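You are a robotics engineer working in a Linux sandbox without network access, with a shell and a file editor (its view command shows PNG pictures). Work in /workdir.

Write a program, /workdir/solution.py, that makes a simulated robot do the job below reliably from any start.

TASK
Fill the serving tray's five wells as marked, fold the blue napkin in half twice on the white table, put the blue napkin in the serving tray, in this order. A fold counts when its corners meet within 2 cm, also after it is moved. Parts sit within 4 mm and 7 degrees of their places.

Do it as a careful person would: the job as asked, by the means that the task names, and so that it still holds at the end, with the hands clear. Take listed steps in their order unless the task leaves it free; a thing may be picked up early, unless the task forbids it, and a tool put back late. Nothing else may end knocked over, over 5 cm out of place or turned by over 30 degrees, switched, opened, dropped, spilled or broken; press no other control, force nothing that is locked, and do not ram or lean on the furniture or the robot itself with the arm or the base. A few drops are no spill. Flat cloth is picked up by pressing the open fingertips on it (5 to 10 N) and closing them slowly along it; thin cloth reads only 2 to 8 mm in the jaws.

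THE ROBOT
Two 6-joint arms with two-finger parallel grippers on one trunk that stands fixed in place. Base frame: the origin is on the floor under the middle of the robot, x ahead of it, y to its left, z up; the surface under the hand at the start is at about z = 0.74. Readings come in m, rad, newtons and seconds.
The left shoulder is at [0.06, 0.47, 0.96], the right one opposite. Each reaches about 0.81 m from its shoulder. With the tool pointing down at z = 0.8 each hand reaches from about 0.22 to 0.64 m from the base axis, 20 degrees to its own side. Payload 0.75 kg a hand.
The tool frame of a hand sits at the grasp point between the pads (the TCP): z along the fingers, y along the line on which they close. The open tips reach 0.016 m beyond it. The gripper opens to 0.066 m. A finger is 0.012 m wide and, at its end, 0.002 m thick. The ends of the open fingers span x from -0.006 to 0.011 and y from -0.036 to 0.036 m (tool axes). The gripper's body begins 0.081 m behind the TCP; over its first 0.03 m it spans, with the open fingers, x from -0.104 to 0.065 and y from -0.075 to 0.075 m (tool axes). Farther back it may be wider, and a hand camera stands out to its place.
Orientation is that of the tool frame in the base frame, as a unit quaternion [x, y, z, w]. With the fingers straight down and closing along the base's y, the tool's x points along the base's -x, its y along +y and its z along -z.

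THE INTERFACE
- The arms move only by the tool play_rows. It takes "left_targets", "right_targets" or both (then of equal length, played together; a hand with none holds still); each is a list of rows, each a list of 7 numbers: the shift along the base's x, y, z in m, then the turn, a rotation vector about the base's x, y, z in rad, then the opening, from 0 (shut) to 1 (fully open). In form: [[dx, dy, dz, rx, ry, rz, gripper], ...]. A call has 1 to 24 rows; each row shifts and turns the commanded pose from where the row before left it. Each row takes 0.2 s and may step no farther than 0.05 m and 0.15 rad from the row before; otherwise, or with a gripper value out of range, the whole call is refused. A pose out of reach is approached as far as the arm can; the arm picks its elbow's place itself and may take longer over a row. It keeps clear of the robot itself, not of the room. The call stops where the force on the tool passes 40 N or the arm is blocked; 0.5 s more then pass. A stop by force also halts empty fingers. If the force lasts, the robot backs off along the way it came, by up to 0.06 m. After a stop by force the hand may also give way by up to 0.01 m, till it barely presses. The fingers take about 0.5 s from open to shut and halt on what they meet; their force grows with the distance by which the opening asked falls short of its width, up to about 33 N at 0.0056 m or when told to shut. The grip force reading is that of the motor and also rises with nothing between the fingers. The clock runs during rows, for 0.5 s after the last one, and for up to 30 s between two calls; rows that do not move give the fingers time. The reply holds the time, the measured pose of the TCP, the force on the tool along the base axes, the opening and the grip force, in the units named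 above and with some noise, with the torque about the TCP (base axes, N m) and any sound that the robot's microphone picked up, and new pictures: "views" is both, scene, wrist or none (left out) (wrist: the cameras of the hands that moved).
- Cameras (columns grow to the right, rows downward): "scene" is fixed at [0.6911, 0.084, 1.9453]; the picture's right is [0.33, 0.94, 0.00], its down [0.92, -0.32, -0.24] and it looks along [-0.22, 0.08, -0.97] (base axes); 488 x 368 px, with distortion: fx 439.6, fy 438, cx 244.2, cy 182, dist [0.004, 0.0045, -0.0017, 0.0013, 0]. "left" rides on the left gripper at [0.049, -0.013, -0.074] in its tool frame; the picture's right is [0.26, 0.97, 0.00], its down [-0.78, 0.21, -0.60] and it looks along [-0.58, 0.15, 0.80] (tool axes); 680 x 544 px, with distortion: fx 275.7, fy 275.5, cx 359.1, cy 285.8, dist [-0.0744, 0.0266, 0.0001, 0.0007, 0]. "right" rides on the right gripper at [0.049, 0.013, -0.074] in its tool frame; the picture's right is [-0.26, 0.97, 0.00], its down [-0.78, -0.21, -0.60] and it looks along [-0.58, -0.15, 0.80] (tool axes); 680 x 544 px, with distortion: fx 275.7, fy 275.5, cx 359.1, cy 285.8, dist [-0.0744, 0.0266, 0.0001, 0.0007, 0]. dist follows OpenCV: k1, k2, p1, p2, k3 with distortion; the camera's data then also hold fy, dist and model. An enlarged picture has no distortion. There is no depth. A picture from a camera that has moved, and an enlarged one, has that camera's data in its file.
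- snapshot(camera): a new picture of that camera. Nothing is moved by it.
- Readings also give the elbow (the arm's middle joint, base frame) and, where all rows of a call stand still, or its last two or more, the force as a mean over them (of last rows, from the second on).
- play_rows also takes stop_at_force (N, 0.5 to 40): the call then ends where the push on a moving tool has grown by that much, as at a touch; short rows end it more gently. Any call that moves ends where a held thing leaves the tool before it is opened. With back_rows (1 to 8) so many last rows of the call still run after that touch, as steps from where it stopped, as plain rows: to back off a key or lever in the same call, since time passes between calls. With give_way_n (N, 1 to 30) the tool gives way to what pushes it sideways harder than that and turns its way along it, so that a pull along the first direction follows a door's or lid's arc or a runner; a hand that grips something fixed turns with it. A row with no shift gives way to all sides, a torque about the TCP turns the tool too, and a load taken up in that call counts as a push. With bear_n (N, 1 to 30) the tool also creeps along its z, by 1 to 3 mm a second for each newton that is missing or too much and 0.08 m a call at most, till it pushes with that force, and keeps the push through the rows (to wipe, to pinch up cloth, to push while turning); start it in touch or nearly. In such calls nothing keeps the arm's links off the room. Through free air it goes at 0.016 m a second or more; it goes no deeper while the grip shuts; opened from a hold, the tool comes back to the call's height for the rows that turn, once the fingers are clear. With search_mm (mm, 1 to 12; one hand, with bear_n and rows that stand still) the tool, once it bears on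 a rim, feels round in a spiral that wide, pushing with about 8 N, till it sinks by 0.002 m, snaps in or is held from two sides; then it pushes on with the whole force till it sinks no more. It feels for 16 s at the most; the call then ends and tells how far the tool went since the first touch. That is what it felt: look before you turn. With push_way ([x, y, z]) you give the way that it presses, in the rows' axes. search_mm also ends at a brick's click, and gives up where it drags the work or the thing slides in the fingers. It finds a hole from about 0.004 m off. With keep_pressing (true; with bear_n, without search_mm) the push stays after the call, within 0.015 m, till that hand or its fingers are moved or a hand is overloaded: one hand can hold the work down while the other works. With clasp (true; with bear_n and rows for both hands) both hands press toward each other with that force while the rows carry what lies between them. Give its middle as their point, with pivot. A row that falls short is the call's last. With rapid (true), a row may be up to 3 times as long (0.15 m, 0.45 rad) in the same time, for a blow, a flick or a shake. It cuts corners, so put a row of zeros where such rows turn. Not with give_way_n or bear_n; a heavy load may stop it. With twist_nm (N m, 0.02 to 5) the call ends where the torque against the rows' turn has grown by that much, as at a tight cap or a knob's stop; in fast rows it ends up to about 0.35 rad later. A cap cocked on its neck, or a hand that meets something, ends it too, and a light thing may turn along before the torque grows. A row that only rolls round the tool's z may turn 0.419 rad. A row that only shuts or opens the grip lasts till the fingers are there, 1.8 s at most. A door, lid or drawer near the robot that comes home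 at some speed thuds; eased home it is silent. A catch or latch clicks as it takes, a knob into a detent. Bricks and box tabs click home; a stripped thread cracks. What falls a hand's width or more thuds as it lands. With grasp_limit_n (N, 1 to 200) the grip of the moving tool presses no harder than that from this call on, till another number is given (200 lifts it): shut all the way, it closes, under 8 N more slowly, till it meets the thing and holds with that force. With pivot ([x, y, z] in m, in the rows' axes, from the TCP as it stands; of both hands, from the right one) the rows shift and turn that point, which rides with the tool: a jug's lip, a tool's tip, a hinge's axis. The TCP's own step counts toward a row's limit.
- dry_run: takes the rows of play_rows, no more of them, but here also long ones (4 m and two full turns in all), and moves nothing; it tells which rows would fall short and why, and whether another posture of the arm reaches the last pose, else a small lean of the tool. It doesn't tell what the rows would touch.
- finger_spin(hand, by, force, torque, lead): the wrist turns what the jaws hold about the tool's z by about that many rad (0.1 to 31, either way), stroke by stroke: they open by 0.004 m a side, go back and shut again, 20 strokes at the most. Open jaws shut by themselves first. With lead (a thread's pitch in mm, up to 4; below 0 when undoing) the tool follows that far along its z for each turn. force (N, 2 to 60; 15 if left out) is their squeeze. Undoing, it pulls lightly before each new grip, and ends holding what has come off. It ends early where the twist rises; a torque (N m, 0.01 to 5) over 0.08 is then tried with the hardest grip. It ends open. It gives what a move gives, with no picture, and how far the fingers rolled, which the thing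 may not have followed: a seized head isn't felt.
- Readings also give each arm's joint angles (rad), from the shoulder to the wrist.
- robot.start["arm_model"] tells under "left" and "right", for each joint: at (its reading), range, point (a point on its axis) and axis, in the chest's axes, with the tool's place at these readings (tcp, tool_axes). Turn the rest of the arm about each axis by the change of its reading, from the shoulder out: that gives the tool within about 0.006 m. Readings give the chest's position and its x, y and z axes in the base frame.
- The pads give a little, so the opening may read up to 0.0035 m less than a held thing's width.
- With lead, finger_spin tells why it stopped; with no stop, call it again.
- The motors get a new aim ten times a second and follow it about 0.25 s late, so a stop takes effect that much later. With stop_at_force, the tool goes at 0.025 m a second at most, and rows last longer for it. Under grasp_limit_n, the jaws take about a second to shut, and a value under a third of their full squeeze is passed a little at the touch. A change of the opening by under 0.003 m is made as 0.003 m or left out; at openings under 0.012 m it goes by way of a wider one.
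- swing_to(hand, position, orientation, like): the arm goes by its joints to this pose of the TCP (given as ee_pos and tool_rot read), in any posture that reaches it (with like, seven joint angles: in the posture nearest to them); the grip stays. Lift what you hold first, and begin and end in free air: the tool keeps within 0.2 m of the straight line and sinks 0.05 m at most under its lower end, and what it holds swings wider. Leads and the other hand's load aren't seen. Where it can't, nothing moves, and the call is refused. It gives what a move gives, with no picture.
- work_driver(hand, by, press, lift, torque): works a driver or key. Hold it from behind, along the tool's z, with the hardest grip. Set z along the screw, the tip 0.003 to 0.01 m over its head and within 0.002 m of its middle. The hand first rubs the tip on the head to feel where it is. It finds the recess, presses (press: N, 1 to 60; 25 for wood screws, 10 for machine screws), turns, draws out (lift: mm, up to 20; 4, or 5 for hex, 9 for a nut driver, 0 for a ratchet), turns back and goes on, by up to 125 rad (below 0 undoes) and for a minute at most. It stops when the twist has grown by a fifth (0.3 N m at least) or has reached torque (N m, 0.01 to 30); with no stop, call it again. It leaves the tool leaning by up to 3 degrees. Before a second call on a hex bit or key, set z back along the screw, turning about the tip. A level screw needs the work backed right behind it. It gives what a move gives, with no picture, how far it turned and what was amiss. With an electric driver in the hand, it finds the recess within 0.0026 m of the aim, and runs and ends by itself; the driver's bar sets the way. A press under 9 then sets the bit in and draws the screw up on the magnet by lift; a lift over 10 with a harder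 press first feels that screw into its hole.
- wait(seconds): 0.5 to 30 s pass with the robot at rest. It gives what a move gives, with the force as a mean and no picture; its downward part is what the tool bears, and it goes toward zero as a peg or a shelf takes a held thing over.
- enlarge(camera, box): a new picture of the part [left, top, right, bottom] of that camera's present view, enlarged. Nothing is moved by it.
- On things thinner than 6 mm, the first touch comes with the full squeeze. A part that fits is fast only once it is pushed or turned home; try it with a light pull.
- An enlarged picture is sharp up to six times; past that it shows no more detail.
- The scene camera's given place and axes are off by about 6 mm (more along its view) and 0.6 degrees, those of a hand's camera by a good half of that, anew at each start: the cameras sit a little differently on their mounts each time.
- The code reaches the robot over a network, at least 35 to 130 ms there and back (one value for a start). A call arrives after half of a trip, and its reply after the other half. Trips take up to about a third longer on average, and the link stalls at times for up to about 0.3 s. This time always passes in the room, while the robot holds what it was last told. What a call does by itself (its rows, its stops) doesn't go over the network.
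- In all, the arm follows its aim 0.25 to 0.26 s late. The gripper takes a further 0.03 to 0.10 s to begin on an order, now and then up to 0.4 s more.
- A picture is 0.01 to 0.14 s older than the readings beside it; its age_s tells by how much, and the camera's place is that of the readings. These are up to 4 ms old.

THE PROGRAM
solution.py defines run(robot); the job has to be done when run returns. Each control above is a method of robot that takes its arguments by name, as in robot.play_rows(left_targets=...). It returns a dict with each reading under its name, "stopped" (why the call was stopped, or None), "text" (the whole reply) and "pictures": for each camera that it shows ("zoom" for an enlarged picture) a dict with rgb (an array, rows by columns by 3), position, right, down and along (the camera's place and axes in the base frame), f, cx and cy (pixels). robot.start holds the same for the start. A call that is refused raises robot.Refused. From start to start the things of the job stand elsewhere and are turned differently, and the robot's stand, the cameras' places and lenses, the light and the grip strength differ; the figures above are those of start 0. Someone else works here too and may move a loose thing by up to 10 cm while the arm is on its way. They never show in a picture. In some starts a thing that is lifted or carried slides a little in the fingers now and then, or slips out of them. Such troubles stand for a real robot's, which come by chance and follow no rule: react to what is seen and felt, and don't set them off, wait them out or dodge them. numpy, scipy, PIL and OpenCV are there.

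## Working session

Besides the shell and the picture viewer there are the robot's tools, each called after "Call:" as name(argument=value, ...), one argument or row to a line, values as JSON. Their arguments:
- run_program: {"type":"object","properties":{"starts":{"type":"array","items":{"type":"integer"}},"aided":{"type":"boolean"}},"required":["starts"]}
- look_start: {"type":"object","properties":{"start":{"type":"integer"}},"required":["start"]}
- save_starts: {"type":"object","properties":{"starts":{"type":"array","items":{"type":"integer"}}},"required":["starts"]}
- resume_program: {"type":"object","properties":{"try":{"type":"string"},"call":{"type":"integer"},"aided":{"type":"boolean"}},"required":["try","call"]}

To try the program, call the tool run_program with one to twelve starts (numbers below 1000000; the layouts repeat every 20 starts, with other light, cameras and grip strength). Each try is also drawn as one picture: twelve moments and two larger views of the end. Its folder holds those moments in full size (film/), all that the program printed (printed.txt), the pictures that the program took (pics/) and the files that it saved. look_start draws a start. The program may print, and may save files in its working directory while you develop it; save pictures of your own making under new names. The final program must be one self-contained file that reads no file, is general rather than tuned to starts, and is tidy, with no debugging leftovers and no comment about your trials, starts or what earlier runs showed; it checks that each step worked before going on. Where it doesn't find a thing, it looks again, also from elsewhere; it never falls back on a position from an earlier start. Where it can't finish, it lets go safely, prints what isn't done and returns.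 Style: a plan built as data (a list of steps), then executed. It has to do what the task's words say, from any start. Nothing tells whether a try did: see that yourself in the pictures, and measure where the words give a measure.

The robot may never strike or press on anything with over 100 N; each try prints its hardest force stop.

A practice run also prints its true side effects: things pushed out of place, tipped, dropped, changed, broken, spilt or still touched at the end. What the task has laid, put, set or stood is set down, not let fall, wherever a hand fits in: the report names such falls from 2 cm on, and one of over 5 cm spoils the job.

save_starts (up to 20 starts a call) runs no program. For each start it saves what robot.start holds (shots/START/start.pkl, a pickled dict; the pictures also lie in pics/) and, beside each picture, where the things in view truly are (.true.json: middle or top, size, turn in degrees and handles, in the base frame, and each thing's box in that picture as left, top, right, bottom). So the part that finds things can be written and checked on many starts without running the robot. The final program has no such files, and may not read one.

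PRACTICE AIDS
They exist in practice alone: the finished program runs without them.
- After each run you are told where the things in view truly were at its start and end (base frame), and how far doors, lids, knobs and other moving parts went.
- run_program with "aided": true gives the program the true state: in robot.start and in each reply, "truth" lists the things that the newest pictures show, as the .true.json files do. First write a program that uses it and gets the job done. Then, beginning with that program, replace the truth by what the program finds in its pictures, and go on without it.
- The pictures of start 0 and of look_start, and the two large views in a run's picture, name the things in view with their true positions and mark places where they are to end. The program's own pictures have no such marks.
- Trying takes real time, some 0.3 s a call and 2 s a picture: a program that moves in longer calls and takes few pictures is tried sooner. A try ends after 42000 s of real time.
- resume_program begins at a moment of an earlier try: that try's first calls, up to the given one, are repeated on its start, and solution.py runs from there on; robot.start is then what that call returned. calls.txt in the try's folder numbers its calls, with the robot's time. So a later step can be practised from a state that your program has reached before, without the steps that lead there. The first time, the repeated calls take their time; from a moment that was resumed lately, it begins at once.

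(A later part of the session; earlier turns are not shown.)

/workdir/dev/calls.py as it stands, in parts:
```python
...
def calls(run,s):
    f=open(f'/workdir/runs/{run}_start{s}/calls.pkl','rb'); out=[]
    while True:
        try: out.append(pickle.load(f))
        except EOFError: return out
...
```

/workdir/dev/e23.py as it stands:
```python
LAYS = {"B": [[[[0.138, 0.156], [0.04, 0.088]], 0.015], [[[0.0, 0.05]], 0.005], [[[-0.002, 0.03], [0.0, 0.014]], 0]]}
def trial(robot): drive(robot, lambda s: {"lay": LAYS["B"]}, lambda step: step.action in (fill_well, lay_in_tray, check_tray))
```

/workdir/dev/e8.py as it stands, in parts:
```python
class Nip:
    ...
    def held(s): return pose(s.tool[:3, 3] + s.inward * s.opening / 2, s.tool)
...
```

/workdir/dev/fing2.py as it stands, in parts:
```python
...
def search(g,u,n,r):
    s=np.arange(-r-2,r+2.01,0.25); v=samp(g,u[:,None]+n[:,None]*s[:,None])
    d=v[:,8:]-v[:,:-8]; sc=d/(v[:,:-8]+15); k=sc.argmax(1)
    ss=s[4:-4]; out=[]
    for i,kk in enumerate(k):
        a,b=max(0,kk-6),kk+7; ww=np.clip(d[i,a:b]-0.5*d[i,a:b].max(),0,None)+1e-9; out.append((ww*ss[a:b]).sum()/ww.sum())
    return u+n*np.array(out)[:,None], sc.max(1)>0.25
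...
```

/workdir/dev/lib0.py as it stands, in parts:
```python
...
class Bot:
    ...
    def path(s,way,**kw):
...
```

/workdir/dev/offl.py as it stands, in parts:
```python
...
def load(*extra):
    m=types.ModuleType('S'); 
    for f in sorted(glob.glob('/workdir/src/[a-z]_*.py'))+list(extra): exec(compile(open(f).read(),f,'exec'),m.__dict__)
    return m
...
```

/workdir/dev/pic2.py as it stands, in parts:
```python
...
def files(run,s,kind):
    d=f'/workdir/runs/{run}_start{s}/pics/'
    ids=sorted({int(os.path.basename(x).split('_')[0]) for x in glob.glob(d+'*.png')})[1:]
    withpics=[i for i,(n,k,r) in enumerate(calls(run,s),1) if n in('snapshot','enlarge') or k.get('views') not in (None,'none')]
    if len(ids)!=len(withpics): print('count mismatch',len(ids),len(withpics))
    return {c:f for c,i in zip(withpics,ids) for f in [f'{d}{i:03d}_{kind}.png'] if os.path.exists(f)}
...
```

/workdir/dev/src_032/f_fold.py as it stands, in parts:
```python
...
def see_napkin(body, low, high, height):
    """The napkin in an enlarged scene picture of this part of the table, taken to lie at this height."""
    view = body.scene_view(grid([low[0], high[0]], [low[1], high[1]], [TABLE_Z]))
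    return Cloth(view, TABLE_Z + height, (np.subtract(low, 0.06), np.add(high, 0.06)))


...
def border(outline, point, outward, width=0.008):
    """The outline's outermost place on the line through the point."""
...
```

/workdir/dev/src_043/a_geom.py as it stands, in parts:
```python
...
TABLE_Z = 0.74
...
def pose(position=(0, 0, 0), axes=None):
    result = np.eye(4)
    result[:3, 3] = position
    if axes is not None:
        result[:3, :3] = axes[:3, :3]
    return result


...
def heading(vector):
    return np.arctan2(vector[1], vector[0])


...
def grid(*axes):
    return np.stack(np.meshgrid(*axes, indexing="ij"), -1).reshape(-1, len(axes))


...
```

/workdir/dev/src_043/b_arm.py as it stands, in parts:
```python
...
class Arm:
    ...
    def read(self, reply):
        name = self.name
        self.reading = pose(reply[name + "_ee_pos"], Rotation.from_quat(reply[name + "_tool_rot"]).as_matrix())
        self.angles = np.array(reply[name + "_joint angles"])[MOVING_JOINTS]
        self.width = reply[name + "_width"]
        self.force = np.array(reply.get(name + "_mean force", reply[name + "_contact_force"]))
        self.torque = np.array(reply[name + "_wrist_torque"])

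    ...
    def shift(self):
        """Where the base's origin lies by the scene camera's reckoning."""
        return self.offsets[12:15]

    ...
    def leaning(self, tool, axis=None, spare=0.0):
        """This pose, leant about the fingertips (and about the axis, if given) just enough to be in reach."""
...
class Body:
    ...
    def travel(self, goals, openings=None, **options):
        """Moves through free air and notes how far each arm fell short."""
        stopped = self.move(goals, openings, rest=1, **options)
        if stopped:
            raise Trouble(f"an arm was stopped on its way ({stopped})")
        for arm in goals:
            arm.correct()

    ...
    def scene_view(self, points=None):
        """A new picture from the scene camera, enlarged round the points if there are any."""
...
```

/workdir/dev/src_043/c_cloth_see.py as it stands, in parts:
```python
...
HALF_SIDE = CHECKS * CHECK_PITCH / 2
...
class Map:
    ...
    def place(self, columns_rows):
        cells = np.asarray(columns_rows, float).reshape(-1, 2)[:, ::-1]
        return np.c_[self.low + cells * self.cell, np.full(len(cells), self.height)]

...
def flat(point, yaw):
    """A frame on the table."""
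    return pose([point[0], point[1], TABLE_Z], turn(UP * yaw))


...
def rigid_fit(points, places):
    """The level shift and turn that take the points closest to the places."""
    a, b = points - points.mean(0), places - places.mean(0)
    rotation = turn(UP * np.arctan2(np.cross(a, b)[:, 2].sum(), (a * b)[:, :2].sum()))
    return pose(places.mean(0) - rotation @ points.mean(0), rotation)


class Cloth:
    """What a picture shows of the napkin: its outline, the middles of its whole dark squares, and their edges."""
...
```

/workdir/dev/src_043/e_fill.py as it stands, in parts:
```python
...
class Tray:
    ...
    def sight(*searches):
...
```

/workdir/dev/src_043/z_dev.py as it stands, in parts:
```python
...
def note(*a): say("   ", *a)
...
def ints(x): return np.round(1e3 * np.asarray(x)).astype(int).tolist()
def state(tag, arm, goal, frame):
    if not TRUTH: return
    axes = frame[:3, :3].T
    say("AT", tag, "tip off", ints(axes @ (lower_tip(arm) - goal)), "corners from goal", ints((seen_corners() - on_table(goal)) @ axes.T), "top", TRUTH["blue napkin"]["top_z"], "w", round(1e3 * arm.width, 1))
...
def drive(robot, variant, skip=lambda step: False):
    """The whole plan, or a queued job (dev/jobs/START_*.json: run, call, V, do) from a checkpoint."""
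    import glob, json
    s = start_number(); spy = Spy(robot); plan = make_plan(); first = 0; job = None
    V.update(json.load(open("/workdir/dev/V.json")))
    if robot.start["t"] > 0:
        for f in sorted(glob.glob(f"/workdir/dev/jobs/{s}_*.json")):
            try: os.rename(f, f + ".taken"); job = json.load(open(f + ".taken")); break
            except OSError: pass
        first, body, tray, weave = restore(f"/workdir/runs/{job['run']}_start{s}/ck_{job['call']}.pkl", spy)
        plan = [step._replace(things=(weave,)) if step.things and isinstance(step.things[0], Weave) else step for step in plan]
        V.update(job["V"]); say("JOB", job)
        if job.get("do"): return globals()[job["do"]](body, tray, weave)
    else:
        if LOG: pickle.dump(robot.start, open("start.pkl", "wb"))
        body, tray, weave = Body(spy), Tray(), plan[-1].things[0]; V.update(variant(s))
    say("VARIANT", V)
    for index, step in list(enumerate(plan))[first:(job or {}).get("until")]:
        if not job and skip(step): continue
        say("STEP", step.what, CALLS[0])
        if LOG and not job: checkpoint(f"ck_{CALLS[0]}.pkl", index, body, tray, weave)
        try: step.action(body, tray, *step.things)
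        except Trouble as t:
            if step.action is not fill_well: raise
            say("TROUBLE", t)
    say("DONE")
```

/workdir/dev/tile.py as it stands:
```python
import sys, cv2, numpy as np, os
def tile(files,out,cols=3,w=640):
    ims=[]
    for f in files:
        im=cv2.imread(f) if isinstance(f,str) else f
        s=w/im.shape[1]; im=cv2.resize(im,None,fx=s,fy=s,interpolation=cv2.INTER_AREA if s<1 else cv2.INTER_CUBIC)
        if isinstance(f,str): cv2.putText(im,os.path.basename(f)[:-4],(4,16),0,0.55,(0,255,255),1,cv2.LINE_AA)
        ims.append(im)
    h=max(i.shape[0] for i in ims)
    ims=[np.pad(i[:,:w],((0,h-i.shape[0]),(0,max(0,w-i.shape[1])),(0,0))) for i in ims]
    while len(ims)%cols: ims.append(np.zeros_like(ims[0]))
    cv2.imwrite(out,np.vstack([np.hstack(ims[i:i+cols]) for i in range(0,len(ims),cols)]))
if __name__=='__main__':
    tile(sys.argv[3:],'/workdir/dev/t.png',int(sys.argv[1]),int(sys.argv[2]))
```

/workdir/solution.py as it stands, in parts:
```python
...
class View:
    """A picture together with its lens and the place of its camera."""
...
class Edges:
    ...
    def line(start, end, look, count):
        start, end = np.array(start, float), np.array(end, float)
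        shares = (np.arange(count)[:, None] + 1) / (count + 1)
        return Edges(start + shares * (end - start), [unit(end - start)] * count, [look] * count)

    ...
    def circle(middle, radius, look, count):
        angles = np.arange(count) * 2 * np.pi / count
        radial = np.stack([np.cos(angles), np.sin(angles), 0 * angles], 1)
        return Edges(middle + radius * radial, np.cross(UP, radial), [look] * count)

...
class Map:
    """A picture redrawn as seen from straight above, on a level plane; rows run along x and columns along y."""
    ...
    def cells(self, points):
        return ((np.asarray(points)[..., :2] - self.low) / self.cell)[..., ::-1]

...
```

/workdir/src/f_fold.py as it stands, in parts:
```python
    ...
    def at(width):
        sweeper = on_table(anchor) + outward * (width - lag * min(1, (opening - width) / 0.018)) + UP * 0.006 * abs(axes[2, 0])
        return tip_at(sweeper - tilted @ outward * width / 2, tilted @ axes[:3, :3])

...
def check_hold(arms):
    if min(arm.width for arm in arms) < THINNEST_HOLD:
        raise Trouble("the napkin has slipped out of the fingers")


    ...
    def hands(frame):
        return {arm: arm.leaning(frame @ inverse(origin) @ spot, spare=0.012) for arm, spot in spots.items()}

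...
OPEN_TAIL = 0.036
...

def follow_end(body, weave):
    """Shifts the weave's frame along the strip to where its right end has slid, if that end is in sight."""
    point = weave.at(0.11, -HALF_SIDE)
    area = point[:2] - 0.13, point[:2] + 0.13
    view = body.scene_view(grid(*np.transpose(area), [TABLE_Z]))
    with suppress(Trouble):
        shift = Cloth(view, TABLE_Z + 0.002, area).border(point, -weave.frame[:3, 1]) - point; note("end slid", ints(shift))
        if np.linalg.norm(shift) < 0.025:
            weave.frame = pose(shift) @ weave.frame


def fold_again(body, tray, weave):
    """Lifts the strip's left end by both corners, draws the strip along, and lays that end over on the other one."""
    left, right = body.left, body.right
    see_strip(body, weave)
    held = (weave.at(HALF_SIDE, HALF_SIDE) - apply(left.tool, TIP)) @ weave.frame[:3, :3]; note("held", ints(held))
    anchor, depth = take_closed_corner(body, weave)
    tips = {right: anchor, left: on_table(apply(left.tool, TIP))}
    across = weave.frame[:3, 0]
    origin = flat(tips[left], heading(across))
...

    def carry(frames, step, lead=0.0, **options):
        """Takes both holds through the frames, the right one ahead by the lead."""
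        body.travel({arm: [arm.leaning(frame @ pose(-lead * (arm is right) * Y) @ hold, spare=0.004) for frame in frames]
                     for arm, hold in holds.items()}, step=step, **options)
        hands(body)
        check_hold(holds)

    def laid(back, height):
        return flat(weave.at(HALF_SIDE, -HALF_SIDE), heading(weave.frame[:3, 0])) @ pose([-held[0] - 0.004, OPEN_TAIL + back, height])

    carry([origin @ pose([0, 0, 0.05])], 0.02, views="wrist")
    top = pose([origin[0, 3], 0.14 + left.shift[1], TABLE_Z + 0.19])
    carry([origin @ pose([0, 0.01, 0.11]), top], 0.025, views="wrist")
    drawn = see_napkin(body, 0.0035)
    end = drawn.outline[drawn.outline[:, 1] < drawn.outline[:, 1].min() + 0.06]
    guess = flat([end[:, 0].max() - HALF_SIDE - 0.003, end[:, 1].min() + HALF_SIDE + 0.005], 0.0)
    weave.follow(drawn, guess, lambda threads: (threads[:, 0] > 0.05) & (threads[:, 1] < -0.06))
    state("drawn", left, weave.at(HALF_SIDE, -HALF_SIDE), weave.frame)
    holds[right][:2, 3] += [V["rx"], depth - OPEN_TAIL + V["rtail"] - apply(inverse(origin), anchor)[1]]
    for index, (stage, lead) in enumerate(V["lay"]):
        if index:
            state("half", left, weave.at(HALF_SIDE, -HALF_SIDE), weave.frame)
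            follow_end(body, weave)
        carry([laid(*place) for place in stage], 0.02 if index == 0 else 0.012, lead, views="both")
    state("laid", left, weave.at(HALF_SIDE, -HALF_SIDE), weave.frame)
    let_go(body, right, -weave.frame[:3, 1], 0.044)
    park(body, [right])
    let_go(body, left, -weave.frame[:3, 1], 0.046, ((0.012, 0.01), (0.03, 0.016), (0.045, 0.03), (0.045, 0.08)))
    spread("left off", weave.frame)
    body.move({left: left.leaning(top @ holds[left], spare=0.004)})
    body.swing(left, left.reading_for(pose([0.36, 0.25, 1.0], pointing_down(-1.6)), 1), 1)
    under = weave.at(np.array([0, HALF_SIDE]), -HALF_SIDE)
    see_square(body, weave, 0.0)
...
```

View /workdir/dev/t.png

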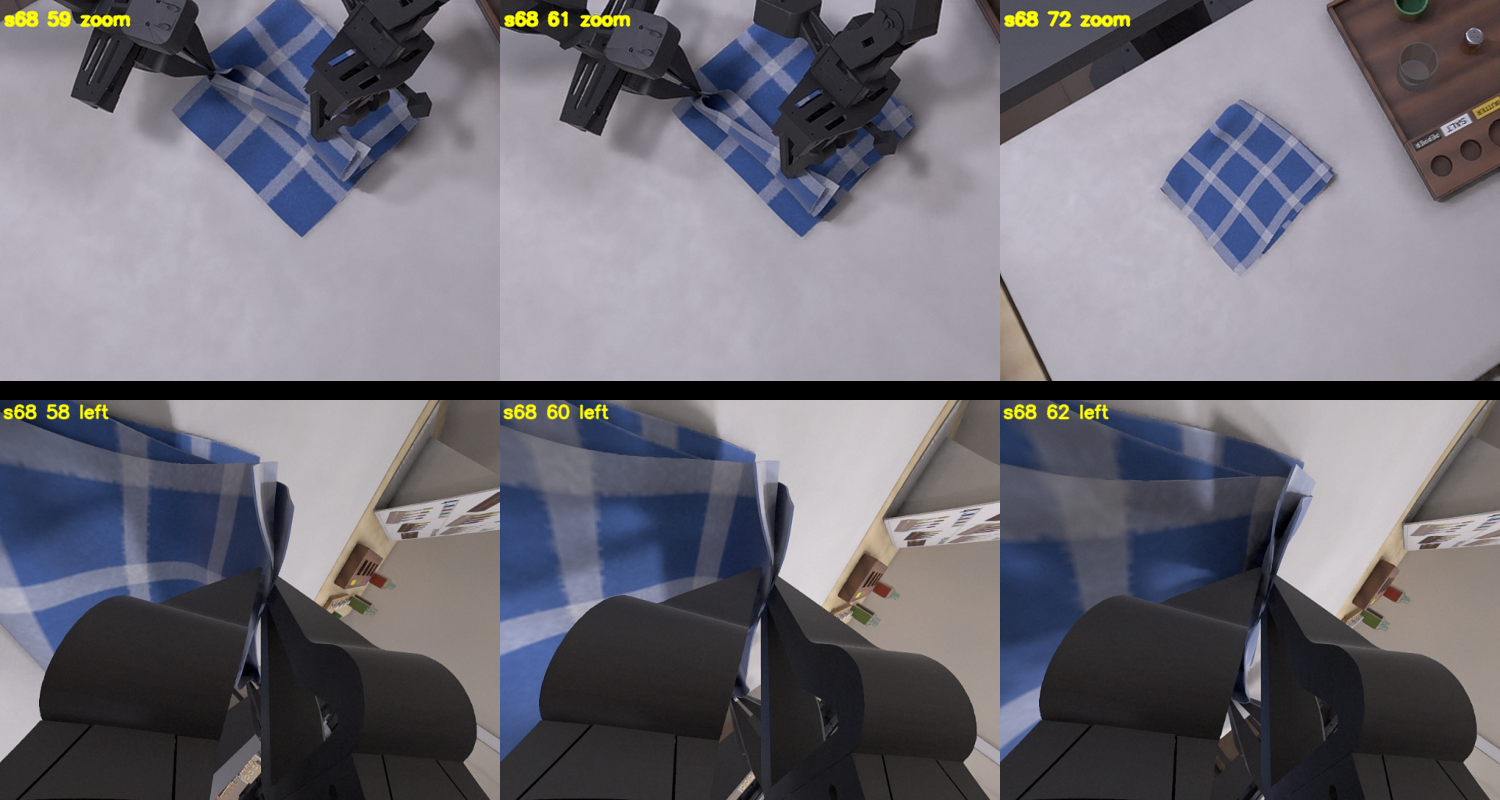

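```bash
cd /workdir && cat dev/replay.py; cat dev/calls.py; cat > dev/t47.py <<'E'
import sys, json, glob, cv2, numpy as np
sys.path.insert(0,'/workdir/dev'); sys.path.insert(0,'/workdir')
from pic2 import files
from calls import calls
from tile import tile
import solution as S
run,s=sys.argv[1:3]
fs=files(run,s,'zoom'); cs=calls(run,s)
ims=[]
for c in map(int,sys.argv[3].split(',')):
    f=fs[c]; d=json.load(open(f[:-4]+'.json')); d['rgb']=cv2.imread(f)[...,::-1]
    v=S.View(d)
    t=[x for x in cs[c-1][2].get('truth',[]) if x['name']=='blue napkin']
    m=S.Map(v,(0.3,-0.15),(0.62,0.17),0.742,0.0005)
    im=np.ascontiguousarray(m.rgb[...,::-1].astype('uint8'))
    if t:
        print(c,np.round(1e3*np.array(t[0]['own_corners'])).astype(int).tolist())
        for p in m.cells(np.array(t[0]['own_corners'])): cv2.circle(im,tuple(int(x) for x in p),3,(0,0,255),-1)
    for y in range(0,640,40): cv2.line(im,(y,0),(y,640),(0,255,0),1)
    ims.append(im)
tile(ims,'/workdir/dev/t.png',3,600)
E
python3 - <<'E'
import sys; sys.path.insert(0,'/workdir/dev')
from pic2 import files
print(sorted(files('044','68','zoom')))
E
```

```text
"""replays a try offline with its own solution.py and writes checkpoints; usage replay.py RUN STARTS"""
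import sys, os, json, glob, pickle, types; sys.path.insert(0,'/workdir/dev')
import numpy as np, cv2
from calls import calls
def picture(f):
    j=json.load(open(f[:-4]+'.json')); j={k:np.array(v) if isinstance(v,list) else v for k,v in j.items()}; j['rgb']=cv2.imread(f)[...,::-1].copy(); return j
class Over(BaseException): pass
class Recorded:
    class Refused(Exception): pass
    def __init__(s,run,n):
        s.d=f'/workdir/runs/{run}_start{n}'; s.c=calls(run,n); s.i=0; s.worst=0
        s.start=pickle.load(open(s.d+'/start.pkl' if os.path.exists(s.d+'/start.pkl') else f'/workdir/shots/{n}/start.pkl','rb'))
        ids=sorted({int(os.path.basename(x).split('_')[0]) for x in glob.glob(s.d+'/pics/*.png')})[1:]
        s.ids=dict(zip([i for i,(a,k,r) in enumerate(s.c,1) if a in('snapshot','enlarge') or k.get('views') not in (None,'none')],ids))
        s.start['pictures']={k:picture(f'{s.d}/pics/000_{k}.png') for k in ('scene','left','right')}
    def __getattr__(s,name):
        def call(**k):
            if s.i>=len(s.c): raise Over
            n,k0,r=s.c[s.i]; s.i+=1
            if n!=name or any(np.shape(k.get(a))!=np.shape(k0[a]) for a in k0): print('DIVERGED at',s.i,n,name); raise Over
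            s.worst=max([s.worst]+[abs(np.array(k[a])-k0[a]).max() for a in k if a.endswith('targets')])
            return {**r,'pictures':{os.path.basename(f)[4:-4]:picture(f) for f in glob.glob(f'{s.d}/pics/{s.ids.get(s.i,999):03d}_*.png')}}
        return call
def module(path):
    m=types.ModuleType('S'); exec(compile(open(path).read(),path,'exec'),m.__dict__); return m
if __name__=='__main__':
    run=sys.argv[1]
    for n in map(int,sys.argv[2].split(',')):
        r=Recorded(run,n); S=module(r.d+'/solution.py'); exec(open('/workdir/dev/ck.py').read(),S.__dict__); S.start_number=lambda:n
        for t in r.c[1][2].get('truth',[]): S.TRUTH.setdefault(t['name'],t)
        def say(*a):
            if a and a[0]=='STEP':
                f=sys._getframe(1).f_locals; plan=S.PLAN
                S.checkpoint(f'{r.d}/ck_{S.CALLS[0]}.pkl',[p.what for p in plan].index(a[1]),f['body'],f['tray'],plan[-1].things[0])
        S.PLAN=S.make_plan(); S.make_plan=lambda:S.PLAN; S.say=say
        try: S.trial(r)
        except (Over,S.Trouble) as e: print(repr(e))
        print(n,'calls',r.i,'of',len(r.c),'worst',r.worst,sorted(int(f.split('ck_')[1][:-4]) for f in glob.glob(r.d+'/ck_*')),flush=True)
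import sys,pickle,numpy as np
def calls(run,s):
    f=open(f'/workdir/runs/{run}_start{s}/calls.pkl','rb'); out=[]
    while True:
        try: out.append(pickle.load(f))
        except EOFError: return out
def napkin(r):
    for t in r.get('truth') or []:
        if t['name']=='blue napkin': return np.array(t['own_corners'])*1e3
if __name__=='__main__':
    run=sys.argv[1]; lo,hi=map(int,sys.argv[3].split(':'))
    for s in sys.argv[2].split(','):
        c=calls(run,s); print('==',s)
        for i,(n,k,r) in list(enumerate(c,1))[lo:hi or None]:
            p=napkin(r)
            if p is not None and 'left_ee_pos' in r: print(i,(1e3*np.array(r['left_ee_pos'])-[0,0,740]).round().astype(int),round(r['left_width']*1e3,1),' '.join('%d,%d,%d'%tuple(q-[0,0,740]) for q in p))
[3, 8, 31, 34, 45, 48, 57, 59, 61, 72]
```

```bash
cd /workdir && python3 dev/t47.py 044 68 57,59,61
```

```text
57 [[519, 169, 938], [541, -64, 741], [542, -68, 741], [512, 160, 945]]
59 [[518, 38, 834], [543, -54, 741], [544, -57, 742], [514, 26, 842]]
61 [[528, -3, 799], [543, -54, 741], [544, -57, 742], [523, -14, 806]]
```

View /workdir/dev/t.png

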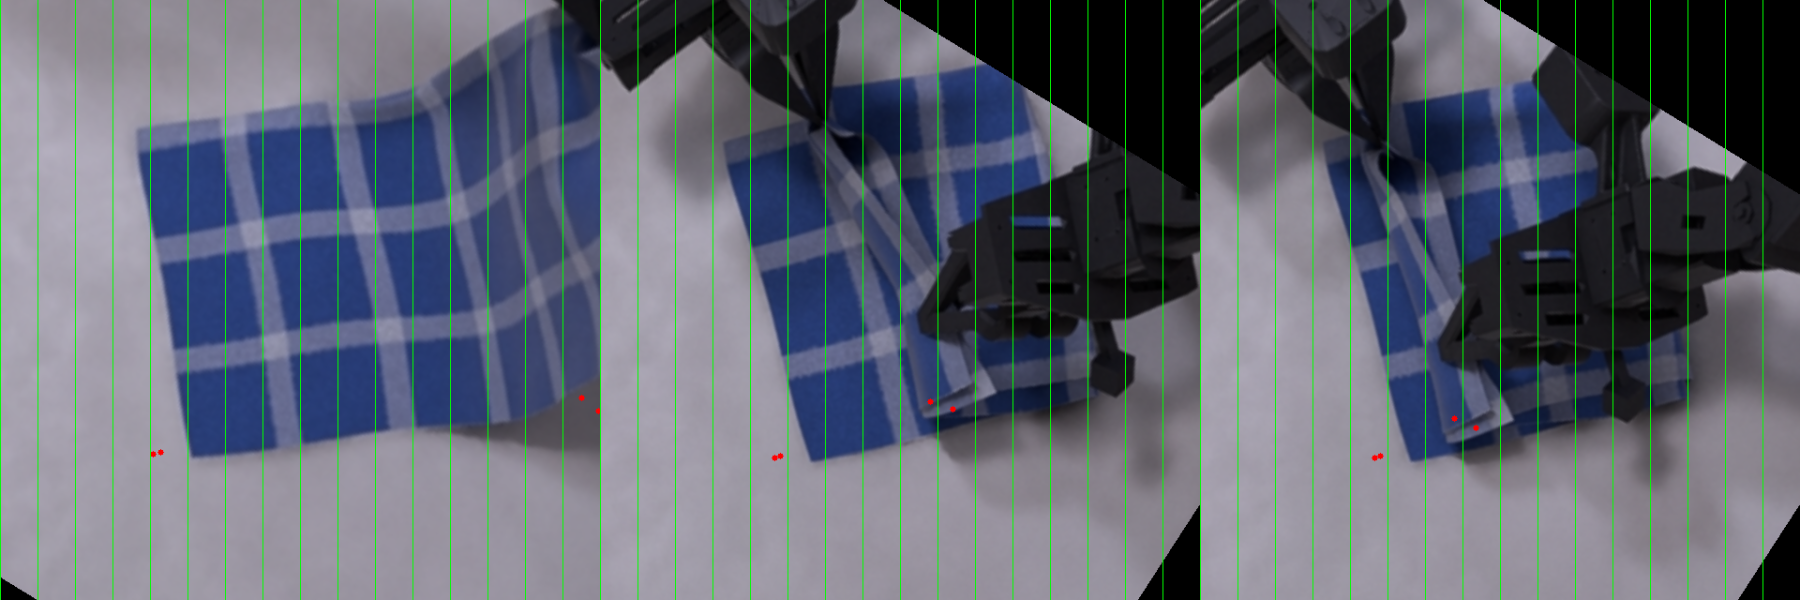

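```bash
cd /workdir && python3 - <<'E'
import re,json
p='src/f_fold.py'; t=open(p).read()
a=t.index('def follow_end'); b=t.index('def fold_again')
t=t[:a]+'''def follow_end(body, weave):
    """Shifts and turns the weave's frame to where the strip's right end has slid, if that end is in sight."""
    points, along = weave.at(np.array([0.08, 0.16]), -HALF_SIDE), weave.frame[:3, 1]
    area = points[0, :2] - 0.14, points[0, :2] + 0.14
    view = body.scene_view(grid(*np.transpose(area), [TABLE_Z]))
    with suppress(Trouble):
        cloth = Cloth(view, TABLE_Z + 0.002, area)
        ends = np.array([cloth.border(point, -along, 0.008) for point in points]); note("end slid", ints((ends - points) @ along))
        if abs(ends - points).max() < 0.025:
            weave.frame = rigid_fit(points, ends) @ weave.frame


'''+t[b:]
a=t.index('    def carry(frames, step'); b=t.index('    drawn = see_napkin(body, 0.0035)')
t=t[:a]+'''    def carry(frames, step, leads=((0, 0),) * 3, **options):
        """Takes both holds through the frames, the right one ahead and higher by the leads."""
        body.travel({arm: [arm.leaning(frame @ pose(np.r_[0, -lead, rise] * (arm is right)) @ hold, spare=0.004)
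                           for frame, (lead, rise) in zip(frames, leads)] for arm, hold in holds.items()}, step=step, **options)
        hands(body)
        check_hold(holds)

    def laid(back, height):
        return flat(weave.at(HALF_SIDE, -HALF_SIDE), heading(weave.frame[:3, 0])) @ pose([-held[0] - 0.004, OPEN_TAIL + back, height])

    carry([origin @ pose([0, 0, 0.05])], 0.02, views="wrist")
    top = pose([origin[0, 3], 0.14 + left.shift[1], TABLE_Z + 0.19])
    carry([origin @ pose([0, 0.01, 0.11]), top], 0.025, views="wrist")
'''+t[b:]
a=t.index('    for index, (stage, lead) in enumerate'); b=t.index('    state("laid"')
t=t[:a]+'''    for index, stage in enumerate(V["lay"]):
        if index:
            state("half", left, weave.at(HALF_SIDE, -HALF_SIDE), weave.frame)
        if index in V["looks"]:
            follow_end(body, weave)
        carry([laid(*place[:2]) for place in stage], 0.02 if index < 2 else 0.012, [place[2:] for place in stage], views="both")
'''+t[b:]
t=t.replace('''    state("drawn", left, weave.at(HALF_SIDE, -HALF_SIDE), weave.frame)
''','''    state("drawn", left, weave.at(HALF_SIDE, -HALF_SIDE), weave.frame); note("yaw", np.degrees(heading(weave.frame[:3, 0])), np.degrees(heading(across)))
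''')
open(p,'w').write(t)
V=json.load(open('dev/V.json'))
V['lay']=[[[0.145,0.156,0,0.012]],[[0.06,0.088,0.015,0.005]],[[0.02,0.05,0.01,0]],[[0.018,0.03,0,0],[0.02,0.014,0,0]]]; V['looks']=[2]
json.dump(V,open('dev/V.json','w'))
open('dev/e23.py','w').write('''def trial(robot): drive(robot, lambda s: {}, lambda step: step.action in (fill_well, lay_in_tray, check_tray))
''')
E
cat > dev/t46.py <<'E'
import re,glob,sys
import numpy as np
np.set_printoptions(linewidth=200)
for run in sys.argv[1:]:
  offs=[]
  for d in sorted(glob.glob(f'/workdir/runs/{run}_start*'),key=lambda x:int(x.split('start')[-1])):
    t=open(d+'/log.txt').read()
    lo=re.search(r'SPREAD left off (\d+) (\[\[.*?\]\]) at (\[.*?\])',t); end=re.search(r'SPREAD END (\d+) (\[\[.*?\]\])',t)
    if not lo: print(d[-11:],re.findall('TROUBLE.*|CRASH',t)); continue
    ats=[(np.array(eval(a)),np.array(eval(b))) for a,b in re.findall(r'AT (?:drawn|half|laid) tip off (\[.*?\]) corners from goal (\[\[.*?\]\])',t)]
    c=np.array(eval(lo.group(2))); offs.append(c[[0,3],1].mean())
    y=re.search(r'yaw (\S+) (\S+)',t)
    print(d[-11:],'held',re.search(r'held (\[.*?\])',t).group(1),'yaw',y and [round(float(v)) for v in y.groups()],'bottom',[round(a[1][1:3,1].mean()) for a in ats],'slid',' '.join(re.findall(r'end slid (\[.*?\])',t)),'tip',ats[-1][0],'x',c[[0,3],0],'off',c[[0,3],1],lo.group(1),'top',re.search(r'SPREAD left off.*top (\S+)',t).group(1),('end',-np.array(eval(end.group(2)))[[0,3],1],end.group(1)) if end else '')
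  print('mean',np.mean(offs).round(1),'sd',np.std(offs).round(1))
E
dev/build.sh dev/e23.py && python3 -c "import solution"
```

```text
built
```

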